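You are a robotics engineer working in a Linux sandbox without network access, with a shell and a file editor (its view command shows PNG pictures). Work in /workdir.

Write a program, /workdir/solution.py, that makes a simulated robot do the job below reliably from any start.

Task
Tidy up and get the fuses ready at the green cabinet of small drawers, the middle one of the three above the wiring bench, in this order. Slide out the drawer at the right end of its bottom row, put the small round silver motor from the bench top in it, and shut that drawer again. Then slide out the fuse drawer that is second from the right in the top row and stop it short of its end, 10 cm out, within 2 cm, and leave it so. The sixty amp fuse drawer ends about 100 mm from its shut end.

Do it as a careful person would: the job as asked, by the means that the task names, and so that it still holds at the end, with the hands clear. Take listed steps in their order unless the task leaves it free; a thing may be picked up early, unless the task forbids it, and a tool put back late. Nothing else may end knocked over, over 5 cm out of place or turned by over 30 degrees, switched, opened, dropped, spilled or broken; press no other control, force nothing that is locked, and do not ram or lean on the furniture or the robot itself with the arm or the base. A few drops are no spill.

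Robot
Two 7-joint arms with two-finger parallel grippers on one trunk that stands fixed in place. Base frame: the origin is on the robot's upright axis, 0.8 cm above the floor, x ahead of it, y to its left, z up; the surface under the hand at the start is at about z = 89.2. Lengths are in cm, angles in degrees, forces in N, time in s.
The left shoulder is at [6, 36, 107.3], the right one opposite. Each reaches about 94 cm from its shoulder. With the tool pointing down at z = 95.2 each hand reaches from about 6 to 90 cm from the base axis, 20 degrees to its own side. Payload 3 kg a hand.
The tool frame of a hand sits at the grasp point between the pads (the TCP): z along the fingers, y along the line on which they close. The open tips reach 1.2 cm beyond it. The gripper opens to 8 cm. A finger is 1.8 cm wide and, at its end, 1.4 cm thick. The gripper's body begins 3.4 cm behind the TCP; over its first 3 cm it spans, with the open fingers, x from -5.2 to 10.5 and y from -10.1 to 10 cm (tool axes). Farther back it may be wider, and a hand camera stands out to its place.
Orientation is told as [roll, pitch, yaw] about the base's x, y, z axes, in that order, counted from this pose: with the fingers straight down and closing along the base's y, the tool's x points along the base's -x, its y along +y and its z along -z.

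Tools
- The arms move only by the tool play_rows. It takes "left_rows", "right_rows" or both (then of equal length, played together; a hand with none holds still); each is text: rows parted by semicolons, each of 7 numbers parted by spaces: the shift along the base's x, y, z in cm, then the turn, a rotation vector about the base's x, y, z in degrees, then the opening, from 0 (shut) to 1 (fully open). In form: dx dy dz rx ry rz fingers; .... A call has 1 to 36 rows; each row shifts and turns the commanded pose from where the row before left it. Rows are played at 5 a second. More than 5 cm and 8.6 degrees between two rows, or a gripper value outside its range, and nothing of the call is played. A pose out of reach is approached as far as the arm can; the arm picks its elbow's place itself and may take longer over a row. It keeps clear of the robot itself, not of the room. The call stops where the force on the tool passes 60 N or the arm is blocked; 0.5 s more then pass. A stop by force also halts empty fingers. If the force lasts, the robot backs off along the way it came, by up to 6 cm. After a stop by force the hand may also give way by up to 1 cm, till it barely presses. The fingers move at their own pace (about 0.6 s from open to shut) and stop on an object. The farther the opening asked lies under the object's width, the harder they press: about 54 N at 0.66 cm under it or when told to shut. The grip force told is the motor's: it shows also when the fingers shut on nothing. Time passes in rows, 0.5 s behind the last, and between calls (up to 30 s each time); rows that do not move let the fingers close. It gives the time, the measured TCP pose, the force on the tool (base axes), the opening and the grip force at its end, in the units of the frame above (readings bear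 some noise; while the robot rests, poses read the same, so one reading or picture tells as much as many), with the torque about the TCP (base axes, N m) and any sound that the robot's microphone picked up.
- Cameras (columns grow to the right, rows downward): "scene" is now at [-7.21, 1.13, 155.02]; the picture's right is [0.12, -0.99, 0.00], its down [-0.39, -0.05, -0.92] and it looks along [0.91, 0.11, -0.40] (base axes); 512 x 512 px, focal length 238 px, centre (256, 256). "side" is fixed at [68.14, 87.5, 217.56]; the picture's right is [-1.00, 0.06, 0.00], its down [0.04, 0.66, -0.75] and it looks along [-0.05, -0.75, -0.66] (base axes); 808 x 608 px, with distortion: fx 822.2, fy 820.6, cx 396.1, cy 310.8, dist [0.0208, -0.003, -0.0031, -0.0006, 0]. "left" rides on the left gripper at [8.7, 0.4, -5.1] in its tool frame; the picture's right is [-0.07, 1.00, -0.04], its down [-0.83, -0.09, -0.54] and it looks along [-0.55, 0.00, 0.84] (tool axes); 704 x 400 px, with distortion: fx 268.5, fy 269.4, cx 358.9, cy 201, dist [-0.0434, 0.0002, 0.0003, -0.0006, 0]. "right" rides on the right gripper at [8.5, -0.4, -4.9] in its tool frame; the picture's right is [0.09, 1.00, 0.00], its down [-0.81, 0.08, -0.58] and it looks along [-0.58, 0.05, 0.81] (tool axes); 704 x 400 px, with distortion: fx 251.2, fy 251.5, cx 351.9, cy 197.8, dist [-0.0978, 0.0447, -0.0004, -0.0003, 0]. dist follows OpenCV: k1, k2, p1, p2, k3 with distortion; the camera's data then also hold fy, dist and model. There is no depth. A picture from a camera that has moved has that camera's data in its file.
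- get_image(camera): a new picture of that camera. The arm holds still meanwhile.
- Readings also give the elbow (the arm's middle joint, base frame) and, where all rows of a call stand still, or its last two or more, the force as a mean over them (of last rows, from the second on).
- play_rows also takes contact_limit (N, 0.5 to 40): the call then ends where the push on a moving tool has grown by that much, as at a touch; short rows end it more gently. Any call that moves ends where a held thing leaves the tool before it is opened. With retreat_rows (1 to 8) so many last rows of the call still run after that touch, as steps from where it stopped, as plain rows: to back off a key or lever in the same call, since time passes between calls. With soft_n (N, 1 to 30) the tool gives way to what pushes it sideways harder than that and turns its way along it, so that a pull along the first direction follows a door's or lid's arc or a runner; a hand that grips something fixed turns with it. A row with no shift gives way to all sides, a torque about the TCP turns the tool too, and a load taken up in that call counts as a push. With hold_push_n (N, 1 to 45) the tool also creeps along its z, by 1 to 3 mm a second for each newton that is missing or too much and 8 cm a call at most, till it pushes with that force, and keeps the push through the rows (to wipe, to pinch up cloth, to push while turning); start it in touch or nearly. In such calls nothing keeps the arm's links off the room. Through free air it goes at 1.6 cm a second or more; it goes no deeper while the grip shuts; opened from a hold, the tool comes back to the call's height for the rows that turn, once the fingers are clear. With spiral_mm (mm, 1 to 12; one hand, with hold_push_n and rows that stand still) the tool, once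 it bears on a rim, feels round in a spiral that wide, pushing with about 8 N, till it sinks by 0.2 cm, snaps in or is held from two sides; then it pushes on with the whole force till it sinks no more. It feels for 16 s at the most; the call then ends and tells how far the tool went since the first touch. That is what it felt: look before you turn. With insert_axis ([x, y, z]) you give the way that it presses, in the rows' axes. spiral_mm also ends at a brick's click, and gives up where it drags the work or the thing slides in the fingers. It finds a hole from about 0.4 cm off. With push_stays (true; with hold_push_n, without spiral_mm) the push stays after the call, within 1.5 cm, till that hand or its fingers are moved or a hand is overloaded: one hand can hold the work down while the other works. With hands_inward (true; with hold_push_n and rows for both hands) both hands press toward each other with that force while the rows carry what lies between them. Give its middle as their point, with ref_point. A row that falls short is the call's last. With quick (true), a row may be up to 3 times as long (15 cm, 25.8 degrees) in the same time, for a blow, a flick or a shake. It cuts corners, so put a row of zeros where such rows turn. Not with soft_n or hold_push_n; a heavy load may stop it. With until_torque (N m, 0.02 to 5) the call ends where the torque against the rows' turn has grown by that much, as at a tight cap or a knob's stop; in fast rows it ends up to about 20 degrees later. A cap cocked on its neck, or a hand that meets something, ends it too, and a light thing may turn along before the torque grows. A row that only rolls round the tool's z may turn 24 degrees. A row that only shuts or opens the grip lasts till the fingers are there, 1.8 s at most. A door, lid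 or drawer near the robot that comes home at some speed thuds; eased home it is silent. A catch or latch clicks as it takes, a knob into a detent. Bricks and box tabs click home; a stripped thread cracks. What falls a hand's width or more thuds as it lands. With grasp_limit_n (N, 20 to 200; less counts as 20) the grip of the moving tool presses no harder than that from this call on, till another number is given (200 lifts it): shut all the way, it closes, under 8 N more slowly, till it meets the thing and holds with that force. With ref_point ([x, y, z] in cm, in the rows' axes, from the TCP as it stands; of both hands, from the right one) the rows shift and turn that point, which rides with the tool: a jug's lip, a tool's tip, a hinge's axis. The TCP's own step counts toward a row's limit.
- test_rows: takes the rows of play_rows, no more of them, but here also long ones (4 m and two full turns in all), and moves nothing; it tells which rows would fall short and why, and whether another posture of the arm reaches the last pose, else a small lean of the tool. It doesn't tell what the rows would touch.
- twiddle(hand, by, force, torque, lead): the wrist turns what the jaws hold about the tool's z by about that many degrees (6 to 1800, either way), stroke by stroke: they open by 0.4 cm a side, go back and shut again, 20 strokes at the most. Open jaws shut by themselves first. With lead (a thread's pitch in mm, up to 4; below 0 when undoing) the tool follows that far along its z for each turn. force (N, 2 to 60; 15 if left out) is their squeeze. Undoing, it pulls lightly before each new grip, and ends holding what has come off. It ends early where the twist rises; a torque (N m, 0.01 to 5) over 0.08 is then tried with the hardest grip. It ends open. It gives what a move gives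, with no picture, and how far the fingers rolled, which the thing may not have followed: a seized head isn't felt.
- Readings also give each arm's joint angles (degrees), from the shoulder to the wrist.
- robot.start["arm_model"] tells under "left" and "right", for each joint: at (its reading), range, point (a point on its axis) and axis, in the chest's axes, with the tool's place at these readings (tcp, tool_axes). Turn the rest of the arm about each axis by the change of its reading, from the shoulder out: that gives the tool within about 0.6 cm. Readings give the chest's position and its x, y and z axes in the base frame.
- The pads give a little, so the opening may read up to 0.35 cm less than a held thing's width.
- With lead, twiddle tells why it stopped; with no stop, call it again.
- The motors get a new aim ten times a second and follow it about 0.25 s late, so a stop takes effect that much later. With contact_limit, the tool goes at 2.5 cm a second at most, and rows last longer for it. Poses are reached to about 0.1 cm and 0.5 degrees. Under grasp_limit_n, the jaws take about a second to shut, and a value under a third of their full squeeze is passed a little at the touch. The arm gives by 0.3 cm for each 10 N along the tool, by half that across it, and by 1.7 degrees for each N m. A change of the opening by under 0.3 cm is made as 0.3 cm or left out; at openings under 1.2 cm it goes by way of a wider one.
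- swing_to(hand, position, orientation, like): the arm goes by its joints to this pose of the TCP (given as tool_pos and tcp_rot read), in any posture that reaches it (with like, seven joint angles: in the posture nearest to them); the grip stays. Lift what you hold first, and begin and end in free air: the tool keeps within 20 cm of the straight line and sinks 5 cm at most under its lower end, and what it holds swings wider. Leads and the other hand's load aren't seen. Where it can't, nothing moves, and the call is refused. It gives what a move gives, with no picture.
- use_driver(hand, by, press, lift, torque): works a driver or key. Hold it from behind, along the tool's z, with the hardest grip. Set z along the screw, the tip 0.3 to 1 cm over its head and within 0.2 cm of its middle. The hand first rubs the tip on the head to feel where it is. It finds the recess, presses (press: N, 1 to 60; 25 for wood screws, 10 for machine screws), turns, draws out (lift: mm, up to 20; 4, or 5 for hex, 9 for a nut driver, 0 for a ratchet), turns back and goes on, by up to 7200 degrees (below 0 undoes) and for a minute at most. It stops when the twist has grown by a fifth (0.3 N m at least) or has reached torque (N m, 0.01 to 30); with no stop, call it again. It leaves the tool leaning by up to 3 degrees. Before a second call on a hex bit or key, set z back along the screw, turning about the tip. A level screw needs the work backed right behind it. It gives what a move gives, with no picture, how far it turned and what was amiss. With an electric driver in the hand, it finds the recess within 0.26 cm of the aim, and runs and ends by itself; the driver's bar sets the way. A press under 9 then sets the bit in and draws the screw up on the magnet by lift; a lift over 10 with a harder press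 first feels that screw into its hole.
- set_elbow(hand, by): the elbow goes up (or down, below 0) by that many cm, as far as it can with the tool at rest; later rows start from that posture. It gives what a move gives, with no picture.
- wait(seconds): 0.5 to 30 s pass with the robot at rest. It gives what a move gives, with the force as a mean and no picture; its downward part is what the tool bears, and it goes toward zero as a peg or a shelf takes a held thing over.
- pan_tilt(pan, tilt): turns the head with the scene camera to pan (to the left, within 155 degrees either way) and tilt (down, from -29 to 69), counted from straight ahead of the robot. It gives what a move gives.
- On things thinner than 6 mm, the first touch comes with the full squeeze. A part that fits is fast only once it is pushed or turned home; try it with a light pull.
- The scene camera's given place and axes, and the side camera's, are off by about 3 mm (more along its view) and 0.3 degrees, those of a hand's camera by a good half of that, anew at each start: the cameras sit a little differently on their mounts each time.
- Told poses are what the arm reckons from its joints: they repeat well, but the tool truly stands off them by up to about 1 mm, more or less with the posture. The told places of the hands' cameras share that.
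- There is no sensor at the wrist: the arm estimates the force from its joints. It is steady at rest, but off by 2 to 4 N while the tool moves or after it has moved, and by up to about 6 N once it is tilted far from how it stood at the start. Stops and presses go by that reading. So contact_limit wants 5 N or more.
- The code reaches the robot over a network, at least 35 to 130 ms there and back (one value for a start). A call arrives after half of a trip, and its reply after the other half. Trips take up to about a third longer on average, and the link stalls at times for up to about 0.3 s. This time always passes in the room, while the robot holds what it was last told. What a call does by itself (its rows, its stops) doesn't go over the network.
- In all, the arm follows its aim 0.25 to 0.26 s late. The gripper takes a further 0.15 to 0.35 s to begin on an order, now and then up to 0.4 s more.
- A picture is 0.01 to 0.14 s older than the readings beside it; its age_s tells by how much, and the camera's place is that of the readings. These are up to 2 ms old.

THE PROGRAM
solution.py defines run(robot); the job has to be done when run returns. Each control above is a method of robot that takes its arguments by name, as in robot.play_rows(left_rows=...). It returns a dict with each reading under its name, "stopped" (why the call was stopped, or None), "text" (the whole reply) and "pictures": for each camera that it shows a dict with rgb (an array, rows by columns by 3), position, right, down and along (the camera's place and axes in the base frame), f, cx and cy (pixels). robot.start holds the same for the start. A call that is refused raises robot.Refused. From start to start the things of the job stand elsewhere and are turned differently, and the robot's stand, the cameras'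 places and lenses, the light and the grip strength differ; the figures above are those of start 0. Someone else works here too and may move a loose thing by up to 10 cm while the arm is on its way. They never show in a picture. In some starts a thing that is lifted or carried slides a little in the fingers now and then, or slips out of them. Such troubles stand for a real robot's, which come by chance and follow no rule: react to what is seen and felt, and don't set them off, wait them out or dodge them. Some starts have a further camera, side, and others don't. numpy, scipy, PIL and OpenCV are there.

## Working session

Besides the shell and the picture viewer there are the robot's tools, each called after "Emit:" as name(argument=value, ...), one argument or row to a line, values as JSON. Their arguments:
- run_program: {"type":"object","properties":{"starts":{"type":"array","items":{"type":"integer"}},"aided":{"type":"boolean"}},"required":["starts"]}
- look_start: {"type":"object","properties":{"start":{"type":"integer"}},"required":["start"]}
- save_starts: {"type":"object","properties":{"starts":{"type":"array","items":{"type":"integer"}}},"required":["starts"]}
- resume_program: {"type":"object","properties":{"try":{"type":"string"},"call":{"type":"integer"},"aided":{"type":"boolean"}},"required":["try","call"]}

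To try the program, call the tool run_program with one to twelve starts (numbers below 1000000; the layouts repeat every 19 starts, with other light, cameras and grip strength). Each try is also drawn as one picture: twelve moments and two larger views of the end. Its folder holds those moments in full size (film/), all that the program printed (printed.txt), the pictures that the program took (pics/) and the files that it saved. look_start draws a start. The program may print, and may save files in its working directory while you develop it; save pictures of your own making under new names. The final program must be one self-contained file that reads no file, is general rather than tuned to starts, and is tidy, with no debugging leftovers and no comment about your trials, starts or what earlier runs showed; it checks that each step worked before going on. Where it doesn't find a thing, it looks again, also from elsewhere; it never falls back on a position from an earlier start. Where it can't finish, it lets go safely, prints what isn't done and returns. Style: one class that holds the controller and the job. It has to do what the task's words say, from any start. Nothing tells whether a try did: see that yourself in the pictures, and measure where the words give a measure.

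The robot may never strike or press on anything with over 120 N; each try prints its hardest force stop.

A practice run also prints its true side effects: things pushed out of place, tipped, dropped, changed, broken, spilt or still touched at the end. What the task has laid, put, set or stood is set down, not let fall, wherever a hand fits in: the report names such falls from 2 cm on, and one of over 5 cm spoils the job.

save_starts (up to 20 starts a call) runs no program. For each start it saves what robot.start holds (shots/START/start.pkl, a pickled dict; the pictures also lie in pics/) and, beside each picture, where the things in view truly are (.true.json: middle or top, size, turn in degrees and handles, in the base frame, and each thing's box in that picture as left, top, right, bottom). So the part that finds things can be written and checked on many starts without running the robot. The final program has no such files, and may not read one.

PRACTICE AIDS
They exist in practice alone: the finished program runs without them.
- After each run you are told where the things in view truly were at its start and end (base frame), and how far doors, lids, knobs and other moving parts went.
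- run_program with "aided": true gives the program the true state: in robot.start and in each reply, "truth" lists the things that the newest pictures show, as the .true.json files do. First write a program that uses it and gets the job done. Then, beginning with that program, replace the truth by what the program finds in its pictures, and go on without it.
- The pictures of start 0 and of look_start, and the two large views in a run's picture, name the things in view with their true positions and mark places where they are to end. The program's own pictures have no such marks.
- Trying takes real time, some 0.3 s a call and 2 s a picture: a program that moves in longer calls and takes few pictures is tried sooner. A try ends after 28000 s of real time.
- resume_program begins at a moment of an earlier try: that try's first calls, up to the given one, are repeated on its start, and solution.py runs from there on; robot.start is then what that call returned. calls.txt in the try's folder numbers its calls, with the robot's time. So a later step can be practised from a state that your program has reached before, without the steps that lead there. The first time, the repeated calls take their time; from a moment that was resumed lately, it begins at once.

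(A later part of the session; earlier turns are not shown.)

Emit:
run_program(
  starts=[10,11,27,31],
)

```text
start 10: the program ran to its end; ended at 244 s after 148 calls; force stops 0; side effects: none; picture: runs/009_start10/film.png
truly, at the start (base frame, cm): small motor drawer middle [85.5, -6.1, 130.5], slid to 2.54 (shut 0.0, open 13.3); small motor middle [63.6, -0.5, 91.7], turned -82.0 degrees; sixty amp fuse drawer middle [88.7, 3.2, 149.1], slid to 0.0 (shut 0.0, open 13.3); iron end cap drawer middle [86.1, -37.1, 130.5], slid to 0.0 (shut 0.0, open 13.3); plastic coupling drawer middle [86.1, -37.1, 136.7], slid to 0.0 (shut 0.0, open 13.3); tap washer drawer middle [85.5, -46.6, 130.5], slid to 0.0 (shut 0.0, open 13.3); plastic end cap drawer middle [85.5, -46.6, 136.7], slid to 0.0 (shut 0.0, open 13.3); brass tee drawer middle [86.1, -37.1, 142.9], slid to 0.0 (shut 0.0, open 13.3); brass coupling drawer middle [85.5, -46.6, 142.9], slid to 0.0 (shut 0.0, open 13.3); copper lug drawer middle [90.4, 31.7, 130.5], slid to 0.0 (shut 0.0, open 13.3); terminal strip drawer middle [90.4, 31.7, 136.7], slid to 0.0 (shut 0.0, open 13.3); thread tape drawer middle [85.0, -56.2, 130.5], slid to 0.0 (shut 0.0, open 13.3); copper elbow drawer middle [86.1, -37.1, 149.1], slid to 0.0 (shut 0.0, open 13.3); copper lug middle [91.5, 32.8, 129.4], turned 91.0 degrees; iron elbow drawer middle [85.0, -56.2, 136.7], slid to 0.0 (shut 0.0, open 13.3); terminal strip middle [91.8, 31.7, 135.8], turned 75.0 degrees
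truly, at the end (base frame, cm): small motor drawer middle [88.1, -6.3, 130.5], slid to -0.0 (shut 0.0, open 13.3); small motor middle [85.7, -6.1, 130.5], turned -24.0 degrees; sixty amp fuse drawer middle [78.8, 3.8, 149.1], slid to 9.91 (shut 0.0, open 13.3); yellow wire nut drawer middle [88.1, -6.3, 149.1], slid to 0.0 (shut 0.0, open 13.3); capacitor drawer middle [88.7, 3.2, 142.9], slid to 0.0 (shut 0.0, open 13.3); relay drawer middle [88.1, -6.3, 142.9], slid to 0.0 (shut 0.0, open 13.3); wire spool middle [88.7, -5.0, 156.6], turned -25.0 degrees; relay middle [89.3, -6.6, 142.6], turned 53.0 degrees; ferrite ring drawer middle [88.7, 3.2, 136.7], slid to 0.0 (shut 0.0, open 13.3); water jug middle [29.4, -48.9, 97.6], turned -154.0 degrees; forty amp fuse drawer middle [89.2, 12.7, 149.1], slid to 0.0 (shut 0.0, open 13.3); dial knob drawer middle [88.1, -6.3, 136.7], slid to 0.0 (shut 0.0, open 13.3); grey wire nut drawer middle [89.2, 12.7, 142.9], slid to 0.0 (shut 0.0, open 13.3); wire spool middle [91.0, 7.6, 156.6], turned -72.0 degrees; dial knob middle [89.3, -4.3, 136.1], turned 30.0 degrees; grommet drawer middle [89.2, 12.7, 136.7], slid to 0.0 (shut 0.0, open 13.3)
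truly, parts that move: small motor drawer slides from 0 (shut) to 133 (open) mm: 25.4 at the start, 0 to 131.2 on the way, -0 at the end; sixty amp fuse drawer slides from 0 (shut) to 133 (open) mm: 0 at the start, 0 to 99.1 on the way, 99.1 at the end; iron end cap drawer slides from 0 (shut) to 133 (open) mm: 0 at the start, 0 to 0 on the way, 0 at the end; plastic coupling drawer slides from 0 (shut) to 133 (open) mm: 0 at the start, 0 to 0 on the way, 0 at the end; tap washer drawer slides from 0 (shut) to 133 (open) mm: 0 at the start, 0 to 0 on the way, 0 at the end; plastic end cap drawer slides from 0 (shut) to 133 (open) mm: 0 at the start, 0 to 0 on the way, 0 at the end; brass tee drawer slides from 0 (shut) to 133 (open) mm: 0 at the start, 0 to 0 on the way, 0 at the end; brass coupling drawer slides from 0 (shut) to 133 (open) mm: 0 at the start, 0 to 0 on the way, 0 at the end
The fuse drawer stands 9.9 cm out.

start 11: the program ran to its end; ended at 208 s after 128 calls; force stops 0; side effects: none; picture: runs/009_start11/film.png
truly, at the start (base frame, cm): small motor drawer middle [86.8, -1.8, 131.2], slid to 2.52 (shut 0.0, open 13.3); small motor middle [62.4, 2.7, 92.2], turned -85.0 degrees; sixty amp fuse drawer middle [89.2, 7.8, 149.8], slid to 0.0 (shut 0.0, open 13.3); copper lug drawer middle [88.6, 36.4, 131.2], slid to 0.0 (shut 0.0, open 13.3); terminal strip drawer middle [88.6, 36.4, 137.4], slid to 0.0 (shut 0.0, open 13.3); heat sink drawer middle [88.8, 26.8, 131.2], slid to 0.0 (shut 0.0, open 13.3); iron end cap drawer middle [90.0, -32.6, 131.2], slid to 0.0 (shut 0.0, open 13.3); cable gland drawer middle [88.8, 26.8, 137.4], slid to 0.0 (shut 0.0, open 13.3); plastic coupling drawer middle [90.0, -32.6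, 137.4], slid to 0.0 (shut 0.0, open 13.3); red wire nut drawer middle [88.6, 36.4, 143.6], slid to 0.0 (shut 0.0, open 13.3); plastic end cap drawer middle [90.2, -42.2, 137.4], slid to 0.0 (shut 0.0, open 13.3); blue wire nut drawer middle [88.8, 26.8, 143.6], slid to 0.0 (shut 0.0, open 13.3); brass tee drawer middle [90.0, -32.6, 143.6], slid to -0.0 (shut 0.0, open 13.3); copper elbow middle [87.6, -32.9, 149.1], turned 154.0 degrees; twenty amp fuse drawer middle [88.6, 36.4, 149.8], slid to 0.0 (shut 0.0, open 13.3); toggle switch drawer middle [89.0, 17.3, 131.2], slid to 0.0 (shut 0.0, open 13.3)
truly, at the end (base frame, cm): small motor drawer middle [89.3, -1.7, 131.2], slid to 0.0 (shut 0.0, open 13.3); small motor middle [86.5, -1.8, 131.0], turned -84.0 degrees; small motor drawer compartment top [90.6, -1.7, 129.6], turned -89.0 degrees; sixty amp fuse drawer middle [79.5, 7.6, 149.8], slid to 9.7 (shut 0.0, open 13.3); water jug middle [34.1, -49.0, 98.3], turned -149.0 degrees; wire spool middle [88.5, 0.7, 157.1], turned -31.0 degrees; yellow wire nut drawer middle [89.3, -1.7, 149.8], slid to 0.0 (shut 0.0, open 13.3); capacitor drawer middle [89.2, 7.8, 143.6], slid to 0.0 (shut 0.0, open 13.3); relay drawer middle [89.3, -1.7, 143.6], slid to 0.0 (shut 0.0, open 13.3); relay middle [90.6, -1.9, 143.3], turned 58.0 degrees; ferrite ring drawer middle [89.2, 7.8, 137.4], slid to 0.0 (shut 0.0, open 13.3); dial knob drawer middle [89.3, -1.7, 137.4], slid to 0.0 (shut 0.0, open 13.3); forty amp fuse drawer middle [89.0, 17.3, 149.8], slid to 0.0 (shut 0.0, open 13.3); dial knob middle [89.7, 0.8, 136.7], turned 37.0 degrees; grey wire nut drawer middle [89.0, 17.3, 143.6], slid to 0.0 (shut 0.0, open 13.3); wire spool middle [91.1, 12.4, 157.1],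 turned -67.0 degrees
truly, parts that move: small motor drawer slides from 0 (shut) to 133 (open) mm: 25.2 at the start, -0 to 130.2 on the way, 0 at the end; sixty amp fuse drawer slides from 0 (shut) to 133 (open) mm: 0 at the start, 0 to 97 on the way, 97 at the end; copper lug drawer slides from 0 (shut) to 133 (open) mm: 0 at the start, 0 to 0 on the way, 0 at the end; terminal strip drawer slides from 0 (shut) to 133 (open) mm: 0 at the start, 0 to 0 on the way, 0 at the end; heat sink drawer slides from 0 (shut) to 133 (open) mm: 0 at the start, 0 to 0 on the way, 0 at the end; iron end cap drawer slides from 0 (shut) to 133 (open) mm: 0 at the start, 0 to 0 on the way, 0 at the end; cable gland drawer slides from 0 (shut) to 133 (open) mm: 0 at the start, 0 to 0 on the way, 0 at the end; plastic coupling drawer slides from 0 (shut) to 133 (open) mm: 0 at the start, 0 to 0 on the way, 0 at the end
The fuse drawer stands 10.1 cm out.

start 27: the program ran to its end; ended at 237 s after 148 calls; force stops 0; side effects: none; picture: runs/009_start27/film.png
truly, at the start (base frame, cm): small motor drawer middle [86.8, -0.1, 129.5], slid to 2.52 (shut 0.0, open 13.3); small motor middle [62.7, 2.1, 90.5], turned -86.0 degrees; sixty amp fuse drawer middle [88.2, 9.6, 148.1], slid to 0.0 (shut 0.0, open 13.3); copper lug drawer middle [84.9, 38.0, 129.5], slid to 0.0 (shut 0.0, open 13.3); terminal strip drawer middle [84.9, 38.0, 135.7], slid to 0.0 (shut 0.0, open 13.3); terminal strip middle [86.2, 38.2, 134.7], turned 85.0 degrees; heat sink drawer middle [86.0, 28.5, 129.5], slid to 0.0 (shut 0.0, open 13.3); red wire nut drawer middle [84.9, 38.0, 141.9], slid to 0.0 (shut 0.0, open 13.3); cable gland drawer middle [86.0, 28.5, 135.7],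 slid to 0.0 (shut 0.0, open 13.3); red wire nut middle [85.5, 36.6, 141.5], turned 74.0 degrees; blue wire nut drawer middle [86.0, 28.5, 141.9], slid to 0.0 (shut 0.0, open 13.3); twenty amp fuse drawer middle [84.9, 38.0, 148.1], slid to 0.0 (shut 0.0, open 13.3); toggle switch drawer middle [87.1, 19.1, 129.5], slid to 0.0 (shut 0.0, open 13.3); thirty amp fuse drawer middle [86.0, 28.5, 148.1], slid to 0.0 (shut 0.0, open 13.3); grommet drawer middle [87.1, 19.1, 135.7], slid to 0.0 (shut 0.0, open 13.3); coil winder reset button middle [43.2, -17.3, 104.8], slid to -0.0 (shut 0.0, open 0.4)
truly, at the end (base frame, cm): small motor drawer middle [89.3, 0.2, 129.5], slid to -0.0 (shut 0.0, open 13.3); small motor middle [86.6, -0.5, 129.3], turned -28.0 degrees; small motor drawer compartment top [90.5, 0.3, 127.8], turned -83.0 degrees; sixty amp fuse drawer middle [78.8, 8.5, 148.1], slid to 9.45 (shut 0.0, open 13.3); water jug middle [38.9, -52.2, 96.6], turned -143.0 degrees; yellow wire nut drawer middle [89.3, 0.2, 148.1], slid to 0.0 (shut 0.0, open 13.3); capacitor drawer middle [88.2, 9.6, 141.9], slid to 0.0 (shut 0.0, open 13.3); relay drawer middle [89.3, 0.2, 141.9], slid to 0.0 (shut 0.0, open 13.3); relay middle [90.5, 0.1, 141.5], turned 63.0 degrees; capacitor middle [90.4, 7.3, 142.0], turned 53.0 degrees; ferrite ring drawer middle [88.2, 9.6, 135.7], slid to 0.0 (shut 0.0, open 13.3); dial knob drawer middle [89.3, 0.2, 135.7], slid to 0.0 (shut 0.0, open 13.3); pilot lamp middle [85.8, 7.6, 129.6], turned -117.0 degrees; forty amp fuse drawer middle [87.1, 19.1, 148.1], slid to 0.0 (shut 0.0, open 13.3); wire spool middle [90.6, 0.6, 157.2], turned 47.0 degrees; grey wire nut drawer middle [87.1, 19.1, 141.9], slid to 0.0 (shut 0.0, open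 13.3)
truly, parts that move: small motor drawer slides from 0 (shut) to 133 (open) mm: 25.2 at the start, -0 to 132.5 on the way, -0 at the end; sixty amp fuse drawer slides from 0 (shut) to 133 (open) mm: 0 at the start, 0 to 94.5 on the way, 94.5 at the end; copper lug drawer slides from 0 (shut) to 133 (open) mm: 0 at the start, 0 to 0 on the way, 0 at the end; terminal strip drawer slides from 0 (shut) to 133 (open) mm: 0 at the start, 0 to 0 on the way, 0 at the end; heat sink drawer slides from 0 (shut) to 133 (open) mm: 0 at the start, 0 to 0 on the way, 0 at the end; red wire nut drawer slides from 0 (shut) to 133 (open) mm: 0 at the start, 0 to 0 on the way, 0 at the end; cable gland drawer slides from 0 (shut) to 133 (open) mm: 0 at the start, 0 to 0 on the way, 0 at the end; blue wire nut drawer slides from 0 (shut) to 133 (open) mm: 0 at the start, 0 to 0 on the way, 0 at the end
The fuse drawer stands 9.8 cm out.

start 31: the program ran to its end; ended at 226 s after 139 calls; force stops 0; side effects: none; picture: runs/009_start31/film.png
truly, at the start (base frame, cm): small motor drawer middle [79.2, 2.3, 130.4], slid to 2.57 (shut 0.0, open 13.3); small motor middle [55.8, 4.6, 91.4], turned -88.0 degrees; sixty amp fuse drawer middle [81.4, 11.9, 149.0], slid to 0.0 (shut 0.0, open 13.3); copper lug drawer middle [80.4, 40.4, 130.4], slid to 0.0 (shut 0.0, open 13.3); heat sink drawer middle [80.7, 30.9, 130.4], slid to 0.0 (shut 0.0, open 13.3); terminal strip drawer middle [80.4, 40.4, 136.6], slid to 0.0 (shut 0.0, open 13.3); cable gland drawer middle [80.7, 30.9, 136.6], slid to 0.0 (shut 0.0, open 13.3); thread tape middle [80.0, -47.5, 129.5], turned 11.0 degrees; tap washer drawer middle [83.3, -38.0, 130.4], slid to 0.0 (shut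 0.0, open 13.3); brass coupling middle [80.7, -38.0, 142.2], turned -36.0 degrees; red wire nut drawer middle [80.4, 40.4, 142.8], slid to 0.0 (shut 0.0, open 13.3); iron end cap drawer middle [82.9, -28.5, 130.4], slid to 0.0 (shut 0.0, open 13.3); plastic end cap drawer middle [83.3, -38.0, 136.6], slid to 0.0 (shut 0.0, open 13.3); blue wire nut drawer middle [80.7, 30.9, 142.8], slid to 0.0 (shut 0.0, open 13.3); iron elbow middle [81.4, -47.5, 136.0], turned -85.0 degrees; plastic coupling drawer middle [82.9, -28.5, 136.6], slid to 0.0 (shut 0.0, open 13.3)
truly, at the end (base frame, cm): small motor drawer middle [81.8, 2.4, 130.4], slid to -0.0 (shut 0.0, open 13.3); small motor middle [78.7, 2.3, 130.2], turned -26.0 degrees; small motor drawer compartment top [83.0, 2.4, 128.8], turned -88.0 degrees; sixty amp fuse drawer middle [71.4, 11.5, 149.0], slid to 10.09 (shut 0.0, open 13.3); capacitor middle [79.0, 14.6, 143.0], turned 167.0 degrees; yellow wire nut drawer middle [81.8, 2.4, 149.0], slid to 0.0 (shut 0.0, open 13.3); capacitor drawer middle [81.4, 11.9, 142.8], slid to 0.0 (shut 0.0, open 13.3); relay drawer middle [81.8, 2.4, 142.8], slid to -0.0 (shut 0.0, open 13.3); relay middle [83.0, 2.2, 142.5], turned 59.0 degrees; ferrite ring drawer middle [81.4, 11.9, 136.6], slid to 0.0 (shut 0.0, open 13.3); dial knob drawer middle [81.8, 2.4, 136.6], slid to 0.0 (shut 0.0, open 13.3); forty amp fuse drawer middle [81.1, 21.4, 149.0], slid to 0.0 (shut 0.0, open 13.3); grey wire nut drawer middle [81.1, 21.4, 142.8], slid to 0.0 (shut 0.0, open 13.3); water jug middle [28.6, -45.8, 97.5], turned -148.0 degrees; dial knob middle [82.8, 4.5, 135.9], turned 35.0 degrees; wire spool middle [83.3, 16.5, 156.4], turned -66.0 degrees
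truly, parts that move: small motor drawer slides from 0 (shut) to 133 (open) mm: 25.7 at the start, -0 to 130.3 on the way, -0 at the end; sixty amp fuse drawer slides from 0 (shut) to 133 (open) mm: 0 at the start, 0 to 100.9 on the way, 100.9 at the end; copper lug drawer slides from 0 (shut) to 133 (open) mm: 0 at the start, 0 to 0 on the way, 0 at the end; heat sink drawer slides from 0 (shut) to 133 (open) mm: 0 at the start, 0 to 0 on the way, 0 at the end; terminal strip drawer slides from 0 (shut) to 133 (open) mm: 0 at the start, 0 to 0 on the way, 0 at the end; cable gland drawer slides from 0 (shut) to 133 (open) mm: 0 at the start, 0 to 0 on the way, 0 at the end; tap washer drawer slides from 0 (shut) to 133 (open) mm: 0 at the start, 0 to 0 on the way, 0 at the end; red wire nut drawer slides from 0 (shut) to 133 (open) mm: 0 at the start, 0 to 0 on the way, 0 at the end
The fuse drawer stands 10.2 cm out.
```

```bash
cd /workdir && python st.py 009 2>&1 | cut -c1-700
```

```text
10 [0.1, 0.0, 0.4, -0.1] grn 0.060 emin 131 sw [-5, -16, 40, 21] F9 out ['2.64 0.94', '13.0 0.98', '13.16 0.98', '0.04 0.93', '0.12 0.95', '9.88 0.98'] patch ['0.147', '0.148'] pose ['0.96/0.87', '0.97/0.91'] plan ['[10,15,0.0] [-20,4.2,-18.75] -3.89 2.81 2', '[-60,15,0.0] [-22.95,3.45,-18.75] -2.7 3.68 11'] still ['0.32 [-2.0, 2.0]', '0.98 [0.35, 0.27]'] add ['16.66'] ['force on the tool [-7.57,-0.0,0.76]', 'force on the tool [-0.04,-0.02,-0.07]']
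11 [-0.1, -0.1, 0.3, -0.0] grn 0.050 emin 130 sw [-6, -14, 38, 24] F9 out ['2.6 0.97', '12.96 0.98', '13.2 0.98', '0.08 0.96', '0.24 0.96', '10.12 0.98'] patch ['0.127'] pose ['0.96/0.87'] plan ['[-0,15,0.0] [-20,5.03,-18.35] -4.3 2.62 2'] still ['0.97 [0.33, 0.06]'] add ['19.81'] ['force on the tool [-7.75,0.01,1.51]', 'force on the tool [-0.21,-0.0,0.03]']
27 [-0.1, -0.3, 0.1, -0.3] grn 0.050 emin 130 sw [-7, -12, 47, 26] F7 out ['2.6 0.98', '13.08 0.98', '13.24 0.97', '0.08 0.98', '0.44 0.94', '9.84 0.92'] patch ['0.142', '0.192'] pose ['0.94/0.83', '0.98/0.82'] plan ['[-0,15,0.0] [-20,5.66,-18.15] -4.26 2.84 2', '[-60,15,0.0] [-20.24,-2.1,-18.15] 25.61 0.22 2'] still ['0.6 [-3.86, 0.46]', '0.93 [0.47, -0.34]'] add ['18.83'] ['force on the tool [-7.71,-0.05,1.45]', 'force on the tool [-0.06,0.31,-0.05]']
31 [0.3, 0.1, -0.2, -0.2] grn 0.060 emin 132 sw [-13, -11, 55, 13] F9 out ['2.6 0.99', '12.96 0.98', '13.12 0.98', '0.12 0.95', '-0.04 0.95', '10.16 0.96'] patch ['0.157', '0.182'] pose ['0.96/0.9', '0.98/0.91'] plan ['[30,15,0.0] [-20,2.96,-18.25] -3.35 3.39 2', '[-60,15,0.0] [-23.13,0.49,-18.3] -2.7 2.86 11'] still ['0.82 [-3.17, 0.79]', '0.97 [0.0, -0.5]'] add ['17.8'] ['force on the tool [-7.53,-0.04,1.32]', 'force on the tool [-0.12,-0.13,-0.0]']
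```

```bash
cd /workdir && cat build.sh && cat src/a_head.py src/b_view.py src/c_cabinet.py
```

```text
#!/bin/sh
# build.sh dev [extra.py] | final
if [ "$1" = final ]; then cat src/*.py | grep -v '#DEV' > solution.py; else cat src/*.py $2 > solution.py; fi
python -c "import ast;ast.parse(open('solution.py').read())"
"""Put the small motor away in its drawer, then set the sixty amp fuse drawer 10 cm out.

Lengths are in cm, angles in degrees. Most places are given in the cabinet's frame: its origin
is the handle of the shut bottom right drawer, x runs into the cabinet, y to the left, z up.
The attitude of a hand is (heading, tilt, spin): it leans by tilt from straight down toward
the heading, and is spun about its fingers; at a spin of 180 its camera is on top.
"""
import itertools
from types import SimpleNamespace

import cv2
import numpy as np
from scipy import ndimage
from scipy.optimize import least_squares, minimize
from scipy.spatial.transform import Rotation

BASE = (0, 0, 0, 0)

# The cabinet and its drawers, counted from a drawer's handle.
COLUMNS, ROWS = 5, 4
PITCH_Y, PITCH_Z = 9.52, 6.2
FRONT_X, FRONT_HALF_WIDTH, FRONT_BOTTOM, FRONT_TOP = 1.8, 4.43, -1.6, 3.85
HANDLE_WIDTH, INSIDE_X, FLOOR_Z, TRAVEL = 2.2, 2.6, -1.4, 13.3

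# The job: drawers as (column from the right, row from the bottom).
MOTOR_DRAWER, FUSE_DRAWER = (0, 0), (1, ROWS - 1)
MOTOR_DRAWER_OUT, FUSE_DRAWER_OUT = TRAVEL - 0.3, 10.0
MOTOR_RADIUS, MOTOR_LENGTH = 1.3, 3.0

# The hands.
WRIST_UP, WRIST_BACK, WRIST_REACH = 20.7, 8.8, 70.8
OPEN, HALF_OPEN = 8.0, 4.8
FACING, PEERING = (0, 100, 180), (0, 65, 180)
CLEAR_X = -22.0
SIDES = {"left": 1, "right": -1}
INWARD = np.array([1.0, 0, 0])
MOST_ROWS = 36
TOUCH = 10
def log(*a):  #DEV
    with open("log.txt", "a") as f: f.write(" ".join(str(np.round(x, 2).tolist()) if isinstance(x, (float, np.ndarray, np.floating)) and not isinstance(x, np.float32) else "%.3f" % x if isinstance(x, np.float32) else str(x) for x in a) + "\n")  #DEV


# Geometry and pictures. A frame is (x, y, z, yaw) in the base frame.

def grid(xs, ys, zs):
    """All points with these coordinates; an axis with one value is dropped."""
    return np.squeeze(np.stack(np.meshgrid(xs, ys, zs, indexing="ij"), axis=-1)).astype(float)


def turn(heading, tilt=0, spin=0):
    return Rotation.from_euler("ZYZ", [heading, -tilt, -spin], degrees=True)


def to_base(frame, points):
    return np.asarray(points, float) @ turn(frame[3]).as_matrix().T + frame[:3]


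def from_base(frame, points):
    return (np.asarray(points, float) - frame[:3]) @ turn(frame[3]).as_matrix()


def blur(image, sigma):
    return cv2.GaussianBlur(image.astype(np.float32), (0, 0), sigma)


def correlation(a, b):
    a, b = a - a.mean(), b - b.mean()
    return float((a * b).sum() / (np.sqrt((a * a).sum() * (b * b).sum()) + 1e-9))


def view_of(picture, frame=BASE):
    """A picture with its camera in a frame. Colours are logarithms, so light only adds to them."""
    colour = np.log(np.asarray(picture["rgb"], np.float32) + 10)
    axes = np.array([picture[name] for name in ("right", "down", "along")], float)
    return SimpleNamespace(
        colour=colour, grey=colour.mean(axis=2),
        position=from_base(frame, picture["position"]), axes=axes @ turn(frame[3]).as_matrix(),
        lens=(picture["f"], picture.get("fy", picture["f"]), picture["cx"], picture["cy"]),
        dist=picture.get("dist", np.zeros(5)))


def project(view, points):
    """Columns and rows of points in a view, and whether the picture covers them."""
    local = (np.asarray(points, float) - view.position) @ view.axes.T
    depth = np.maximum(local[..., 2], 1e-3)
    x, y = local[..., 0] / depth, local[..., 1] / depth
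    (fx, fy, cx, cy), (k1, k2, p1, p2, k3) = view.lens, view.dist
    r2 = np.minimum(x * x + y * y, 3.0)
    radial = 1 + r2 * (k1 + r2 * (k2 + r2 * k3))
    u = fx * (x * radial + 2 * p1 * x * y + p2 * (r2 + 2 * x * x)) + cx
    v = fy * (y * radial + 2 * p2 * x * y + p1 * (r2 + 2 * y * y)) + cy
    height, width = view.grey.shape
    seen = (r2 < 3.0) & (u >= 0) & (u <= width - 1) & (v >= 0) & (v <= height - 1)
    return np.clip(u, 0, width - 1), np.clip(v, 0, height - 1), seen


def sample(view, image, points):
    """What an image of this view shows at a 2-D array of points, and which are covered."""
    u, v, seen = project(view, points)
    return cv2.remap(image, u.astype(np.float32), v.astype(np.float32), cv2.INTER_LINEAR), seen


# Seeing the cabinet.

def handle_of(drawer, out=0.0):
    return np.array([-out, drawer[0] * PITCH_Y, drawer[1] * PITCH_Z])


def spot_cabinets(view):
    """Rough frames of the cabinets within the arms' reach in a head picture, the best first."""
    ys = np.arange(-FRONT_HALF_WIDTH - 1.2, (COLUMNS - 1) * PITCH_Y + FRONT_HALF_WIDTH + 1.3, 0.1)
    zs = np.arange(FRONT_BOTTOM - 1.2, (ROWS - 1) * PITCH_Z + FRONT_TOP + 1.3, 0.1)
    across = sum(abs(ys - n * PITCH_Y) < FRONT_HALF_WIDTH for n in range(COLUMNS))
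    up = sum((zs > FRONT_BOTTOM + n * PITCH_Z) & (zs < FRONT_TOP + n * PITCH_Z) for n in range(ROWS))
    pattern = blur(np.outer(across, up), 2.5)[::4, ::4].copy()
    paleness = view.colour.min(axis=2)
    plane = grid(FRONT_X, np.arange(-50, 95, 0.4), np.arange(115, 170, 0.4))
    matches = []
    for distance, yaw in itertools.product(range(62, 98), range(-18, 19, 2)):
        wall = (distance, 0, 0, yaw)
        image, _ = sample(view, paleness, to_base(wall, plane))
        scores = cv2.matchTemplate(image - blur(image, 8), pattern, cv2.TM_CCOEFF_NORMED)
        corner = plane[np.unravel_index(scores.argmax(), scores.shape)]
        origin = to_base(wall, corner - (FRONT_X, ys[0], zs[0]))
        matches.append((scores.max(), np.append(origin, yaw)))
    found = []
    for score, frame in sorted(matches, key=lambda match: -match[0]):
        if score > 0.35 and all(abs(frame[1] - other[1]) > 45 for other in found):
            found.append(frame)
            log("spot", score, frame)  #DEV
    return found


def front_edges(view, frame, reach):
    """Where the drawer fronts are seen to end: (eye, seen point, axis, value it should have)."""
    offsets = np.arange(-reach - 0.3, reach + 0.3, 0.05)
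    middle = np.array([FRONT_X, 0, (FRONT_TOP + FRONT_BOTTOM) / 2])
    half = np.array([0, FRONT_HALF_WIDTH, (FRONT_TOP - FRONT_BOTTOM) / 2])
    edges = []
    for *drawer, axis, side in itertools.product(range(COLUMNS), range(ROWS), (1, 2), (-1, 1)):
        outward, along = side * np.eye(3)[axis], np.eye(3)[3 - axis]
        centre = handle_of(drawer) + middle + outward * half
        line = centre + np.linspace(-0.85, 0.85, 30)[:, None] * along * half
        strip = to_base(frame, line + offsets[:, None, None] * outward)
        patch, seen = sample(view, view.grey, strip)
        profile = np.exp(np.percentile(patch, 60, axis=1))
        fall = -ndimage.gaussian_filter1d(profile / profile.max(), 1.5, order=1)[6:-6]
        if seen.all() and fall.max() > 0.02:
            point = to_base(frame, centre + offsets[6 + fall.argmax()] * outward)
            edges.append((view.position, point, axis, centre[axis]))
    return edges


def fit_cabinet(views, frame):
    """Fit the grid of drawer fronts to close views in the base frame. Gives its frame, or None."""
    def misfit(trial, eyes, points, axes, values):
        eyes, points = from_base(trial, eyes), from_base(trial, points)
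        hits = eyes + (points - eyes) * ((FRONT_X - eyes[:, :1]) / (points[:, :1] - eyes[:, :1]))
        return hits[np.arange(len(hits)), axes] - values

    for reach in (2.0, 1.2, 0.6, 0.4):
        edges = [edge for view in views for edge in front_edges(view, frame, reach)]
        if len(edges) < 60:
            return None
        fit = least_squares(misfit, frame, loss="cauchy", f_scale=reach / 4,
                            args=[np.array(column) for column in zip(*edges)])
        frame = fit.x
    log("fit", len(edges), np.mean(abs(fit.fun) < 0.2), frame)  #DEV
    return frame if np.mean(abs(fit.fun) < 0.2) > 0.6 else None


def rim_is_green(views):
    """Whether green runs above, below and right of the grid: it is then the whole, right one."""
    def colour_at(points):
        samples = [sample(view, view.colour, points)[0] for view in views]
        return np.median(np.reshape(samples, (-1, 3)), axis=0)

    ys, zs = np.linspace(0, 2 * PITCH_Y, 30), np.linspace(PITCH_Z, ROWS * PITCH_Z - 4, 30)
    rim = np.array([0.5, 0.7, 0.9])
    strips = [grid(FRONT_X + 0.4, -FRONT_HALF_WIDTH - rim, zs),
              grid(FRONT_X + 0.4, ys + PITCH_Y, FRONT_BOTTOM - rim),
              grid(FRONT_X + 0.4, ys, (ROWS - 1) * PITCH_Z + FRONT_TOP + rim)]
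    tints = [colour_at(strip) - colour_at(grid(FRONT_X, ys, zs)) for strip in strips]
    log("green", np.array([[g - r, g - b] for r, g, b in tints]).ravel())  #DEV
    return all(green - max(red, blue) > 0.015 for red, green, blue in tints)


def drawer_out(views, drawer):
    """How far a drawer stands out, by the depth at which two views agree on its label, or None."""
    def agreement(out):
        points = label + handle_of(drawer, out)
        patches, seen = zip(*(sample(view, view.grey, points) for view in views))
        strokes = [ndimage.gaussian_filter(patch, 1.5, order=(1, 0)) for patch in patches]
        return correlation(*strokes) if np.all(seen) else -1

    label = grid(FRONT_X, np.arange(-3.9, 3.9, 0.06), np.arange(1.8, 3.4, 0.06))
    best = max(np.arange(-1, TRAVEL + 1.5, 0.04), key=agreement)
    log("out", drawer, best, agreement(best))  #DEV
    return float(best) if agreement(best) > 0.5 else None


def drawer_edges(view):
    """The strength of the edges that show along the middle of the open motor drawer."""
    xs = INSIDE_X - MOTOR_DRAWER_OUT + np.arange(0.8, 10, 0.06)
    patch, _ = sample(view, view.grey, grid(xs, np.arange(-2.2, 2.2, 0.06), FLOOR_Z + 1.5))
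    return xs, ndimage.gaussian_gradient_magnitude(patch, 2)


def free_spot(view):
    """The x of the barest place for the motor in the open drawer, the front being preferred."""
    def clutter(depth):
        return np.percentile(edges[abs(xs - front - depth) < 1.8], 97) * depth

    xs, edges = drawer_edges(view)
    front = INSIDE_X - MOTOR_DRAWER_OUT
    log("clutter", np.array([clutter(d) for d in np.arange(2.8, 8, 0.5)]) * 100)  #DEV
    return front + min(np.arange(2.8, 8, 0.5), key=clutter)


def something_added(before, after):
    """Whether outlines show in the drawer where it was bare before."""
    (_, old), (_, new) = drawer_edges(before), drawer_edges(after)
    share = np.mean(new > 1.5 * ndimage.maximum_filter(old, 15) + 0.004)
    log("added", share * 100)  #DEV
    return share > 0.03
```

```bash
cd /workdir && cat src/d_bench.py
```

```text
# Seeing the bench.

def bench_height(views):
    """The height at which two views agree on the bench top, or None."""
    def agreement(z, step=0.15):
        points = grid(x + np.arange(0, 40, step), y + np.arange(-20, 20, step), z)
        (a, seen_a), (b, seen_b) = (sample(view, blur(view.grey, 1.5), points) for view in views)
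        a, b = a - blur(a, 6), b - blur(b, 6)
        local = blur(a * b, 8) / np.sqrt(blur(a * a, 8) * blur(b * b, 8) + 1e-12)
        return np.mean(np.maximum(local, 0) ** 2 * (seen_a & seen_b))

    x, y, _ = np.mean([view.position for view in views], axis=0)
    rough = max(np.arange(-50, -30, 0.5), key=lambda z: agreement(z, step=0.25))
    height = max(rough + np.arange(-0.6, 0.6, 0.05), key=agreement)
    return float(height) if agreement(height) > 1.6 * agreement(height - 3) else None


def redness(view, bench):
    """How much redder than the green bench top each pixel is; all that stands on it is."""
    image = blur(view.colour[..., 0] - view.colour[..., 1], 1.0)
    top, seen = sample(view, image, grid(np.arange(-55, 12), np.arange(-50, 60), bench))
    return image - np.float32(np.percentile(top[seen], 30))


def patch_filters(step):
    """Filters that each compare an eighth of a motor-sized patch with what lies around it."""
    x, y = np.meshgrid(*[np.arange(-18, 19) * step] * 2)
    out = np.hypot(x, y) / MOTOR_RADIUS
    for middle in np.arange(0, 2 * np.pi, np.pi / 4):
        sector = np.cos(np.arctan2(y, x) - middle) > np.cos(np.pi / 7)
        inside, outside = sector & (out > 0.35) & (out < 0.8), sector & (out > 1.35) & (out < 1.75)
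        yield (inside / inside.sum() - outside / outside.sum()).astype(np.float32)


def lone_patches(views, bench):
    """Places just over the bench where most views show a thing of the motor's size, best first."""
    step = 0.125
    points = grid(np.arange(-52, 12, step), np.arange(-45, 50, step), bench + np.arange(1.8, 3, 0.5))
    contrasts = []
    for view in views:
        image = np.minimum(redness(view, bench), 0.2)
        layers = [sample(view, image, layer) for layer in np.moveaxis(points, 2, 0)]
        tops, seen = (np.dstack(part) for part in zip(*layers))
        sectors = np.sort([cv2.filter2D(tops, -1, kernel) for kernel in patch_filters(step)], axis=0)
        contrasts.append(sectors[:3].mean(axis=0) * seen)
    scores = np.median(contrasts, axis=0)
    while scores.max() > 0.06:
        place = points[np.unravel_index(scores.argmax(), scores.shape)]
        log("patch", scores.max(), place)  #DEV
        yield place
        scores[np.linalg.norm(points - place, axis=-1) < 3] = 0


def is_silver(views, bench, place):
    """Whether the thing at a place is neither dark nor strongly coloured."""
    near, around = (place + grid(*[np.linspace(-half, half, 20)] * 2, 0) for half in (0.8, 4))
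    tints = []
    for view in views:
        own, seen = sample(view, view.grey, near)
        if seen.all():
            lightness = np.mean(own) - np.median(sample(view, view.grey, around)[0])
            tints.append((lightness, np.mean(sample(view, redness(view, bench), near)[0])))
    lightness, red = np.median(tints or [(-1, 0)], axis=0)
    log("silver", lightness, red)  #DEV
    return lightness > -0.35 and red < 0.4


def motor_picture(eye, points, middle, axis, radius):
    """How much of the room, rather than of the bench, a shiny cylinder mirrors along these rays."""
    rays = (points - eye) / np.linalg.norm(points - eye, axis=-1, keepdims=True)
    start_along, rays_along = (eye - middle) @ axis, rays @ axis + 1e-9
    start, across = eye - middle - start_along * axis, rays - rays_along[..., None] * axis
    a, b, c = np.sum(across ** 2, axis=-1) + 1e-9, across @ start, start @ start - radius ** 2
    root = np.sqrt(np.maximum(b * b - a * c, 0))
    side_in, side_out = (-b - root) / a, (-b + root) / a
    ends = np.sort([(half * MOTOR_LENGTH - start_along) / rays_along for half in (-0.5, 0.5)], axis=0)
    hit = np.maximum(side_in, ends[0]) < np.minimum(side_out, ends[1])
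    side_normals = (start + side_in[..., None] * across) / radius
    normals = np.where((side_in > ends[0])[..., None], side_normals, axis)
    rise = rays[..., 2] - 2 * np.sum(rays * normals, axis=-1) * normals[..., 2]
    return blur(hit * np.clip(0.6 + 0.8 * rise, 0, 1), 1.3)


def likeness(views, bench, place):
    """A function that tells how well a motor near this place, by its pose, matches the views."""
    def match(middle, radius, heading):
        axis = np.array([0, 0, 1]) if heading is None else turn(heading).apply(INWARD)
        scores = [correlation(motor_picture(eye, points, middle, axis, radius)[usable], red[usable])
                  for eye, red, usable in patches]
        oddness = (radius - MOTOR_RADIUS) ** 2 + 0.1 * (middle[2] - bench - MOTOR_RADIUS) ** 2
        return np.mean(scores or [0]) - 0.5 * oddness

    wide = place + grid(np.arange(-8, 8, 0.1), np.arange(-8, 8, 0.1), 0)
    inner = np.s_[52:-52, 52:-52]
    points, patches = wide[inner], []
    for view in views:
        red, seen = sample(view, redness(view, bench), wide)
        other_things = ndimage.grey_opening(red, size=45) > 0.075
        usable = (seen & ~other_things)[inner]
        if usable.mean() > 0.5:
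            patches.append((view.position, np.maximum(red[inner], 0.03), usable))
    return match


def maximise(function, start, steps):
    """The best value that a function takes near a start, and where."""
    simplex = start + np.vstack([np.zeros(len(steps)), np.diag(steps)])
    best = minimize(lambda x: -function(x), start, method="Nelder-Mead",
                    options={"initial_simplex": simplex, "xatol": 0.03, "fatol": 0.001})
    return -best.fun, best.x


def fit_motor(views, bench, place):
    """The motor's middle and radius and, if it lies on its side, its heading; or None."""
    match = likeness(views, bench, place)
    start, steps = np.array([*place[:2], bench + MOTOR_RADIUS, MOTOR_RADIUS]), [0.4, 0.4, 0.4, -0.15]
    standing, upright = maximise(lambda p: match(p[:3], p[3], None), start, steps)
    heading = max(range(-90, 90, 10), key=lambda angle: match(start[:3], start[3], angle))
    lying, level = maximise(lambda p: match(p[:3], *p[3:]), np.append(start, heading), steps + [10])
    log("poses", standing, upright, lying, level)  #DEV
    if max(standing, lying) < 0.65:
        return None
    *middle, radius, heading = level if lying > standing else (*upright, None)
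    return SimpleNamespace(middle=np.array(middle), radius=radius, heading=heading)


def find_motor(views, bench):
    places = (place for place in lone_patches(views, bench) if is_silver(views, bench, place))
    return next(filter(None, (fit_motor(views, bench, place) for place in places)), None)


def motor_shift(view, bench, motor):
    """How far a close view shows the motor off its place, or None if it has gone from there."""
    def match_at(shift):
        return match(motor.middle + (*shift, 0), motor.radius, motor.heading)

    match = likeness([view], bench, motor.middle + (0, 0, 1))
    start = max(itertools.product(np.arange(-1.5, 1.6, 0.5), repeat=2), key=match_at)
    score, shift = maximise(match_at, np.array(start), [0.2, 0.2])
    log("still", score, shift)  #DEV
    return np.append(shift, 0) if score > 0.7 and np.linalg.norm(shift) < 1.2 else None


def clearance_map(views, bench):
    """A function that tells how far points are from the cabinet and from things on the bench.

    Space counts as free wherever some view sees the bare bench top through it.
    """
    points = grid(np.arange(-60, 13), np.arange(-60, 70), bench + np.arange(50))
    x, y, z = np.moveaxis(points, -1, 0)
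    solid = z < bench + 18
    for view in views:
        bare = ndimage.binary_erosion(abs(redness(view, bench)) < 0.075, iterations=2)
        u, v, seen = project(view, points)
        solid &= ~(seen & bare[np.rint(v).astype(int), np.rint(u).astype(int)])
    solid &= ndimage.binary_opening(solid[..., :1], np.ones((4, 4, 1)))
    open_drawer = (x > -TRAVEL - 1) & (abs(y) < FRONT_HALF_WIDTH + 1) & (z < FRONT_TOP + 0.5)
    solid |= (z > FRONT_BOTTOM - 0.5) & (open_drawer | (x > -1))
    distance = ndimage.distance_transform_edt(~solid) - ndimage.distance_transform_edt(solid)
    return lambda places: ndimage.map_coordinates(
        distance, np.moveaxis(places - points[0, 0, 0], -1, 0), order=1, mode="nearest")


def arm_balls(attitude, to_shoulder):
    """Middles, counted from the TCP, and radii of balls that stand for a hand and its wrist."""
    lean = turn(*attitude)
    up = lean.apply((0, 0, 1))
    back = to_shoulder - up * (up @ to_shoulder)
    wrist = WRIST_UP * up + WRIST_BACK * back / np.linalg.norm(back)
    parts = [(lean.apply(grid(0, (-4.7, 4.7), 0.5)), 1.0),
             (lean.apply(grid(0, np.linspace(-8, 8, 9), 5.5)), 2.6),
             (lean.apply(grid((-9.5, 3.5), 0, 6)), 2.0),
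             (lean.apply(grid(0, 0, (13, 19, 25))), 4.8),
             ([wrist], 5.5)]
    return np.vstack([balls for balls, _ in parts]), np.hstack([[r] * len(b) for b, r in parts])


def plan_pick(motor, bench, clearance, shoulder):
    """The clearest way to the motor: down in front of the open drawer, in below it, and down.

    Gives the hand's attitude and the four corners of the way.
    """
    def askew(heading):
        return 0 if motor.heading is None else abs((heading - motor.heading + 90) % 180 - 90)

    def cost(plan):
        (heading, tilt, _), way = plan
        balls, radii = arm_balls(plan[0], shoulder - motor.middle)
        places = np.linspace(way[:-1], way[1:], 7).reshape(-1, 1, 3)
        lack = np.maximum(3 + radii - clearance(places + balls), 0).max(axis=0)
        effort = 0.03 * abs(heading) - 0.3 * tilt + 0.1 * np.linalg.norm(way[1] - way[2])
        return np.sum(lack ** 3) + 0.03 * askew(heading) ** 2 + effort

    x, y, _ = motor.middle
    grasp = (x, y, bench + (2.45 if motor.heading is None else 1.9))
    gates = [(min(x, limit), y + side) for limit in (-20, -24) for side in (0, -4, 4, -8, 8)]
    ways = [np.array([(*gate, bench + 22), (*gate, bench + 7), (x, y, bench + 7), grasp])
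            for gate in gates]
    headings = np.sign(shoulder[1]) * np.arange(-110, 70, 10)
    attitudes = [(heading, tilt, 0) for heading in headings if askew(heading) < 30 for tilt in (15, 5)]
    plan = min(itertools.product(attitudes, ways), key=cost)
    balls, radii = arm_balls(plan[0], shoulder - motor.middle); c = (clearance(np.linspace(plan[1][:-1], plan[1][1:], 7).reshape(-1, 1, 3) + balls) - radii).min(0); log("plan", np.array(plan[0]), plan[1][0], cost(plan), c.min(), c.argmin())  #DEV
    return plan
```

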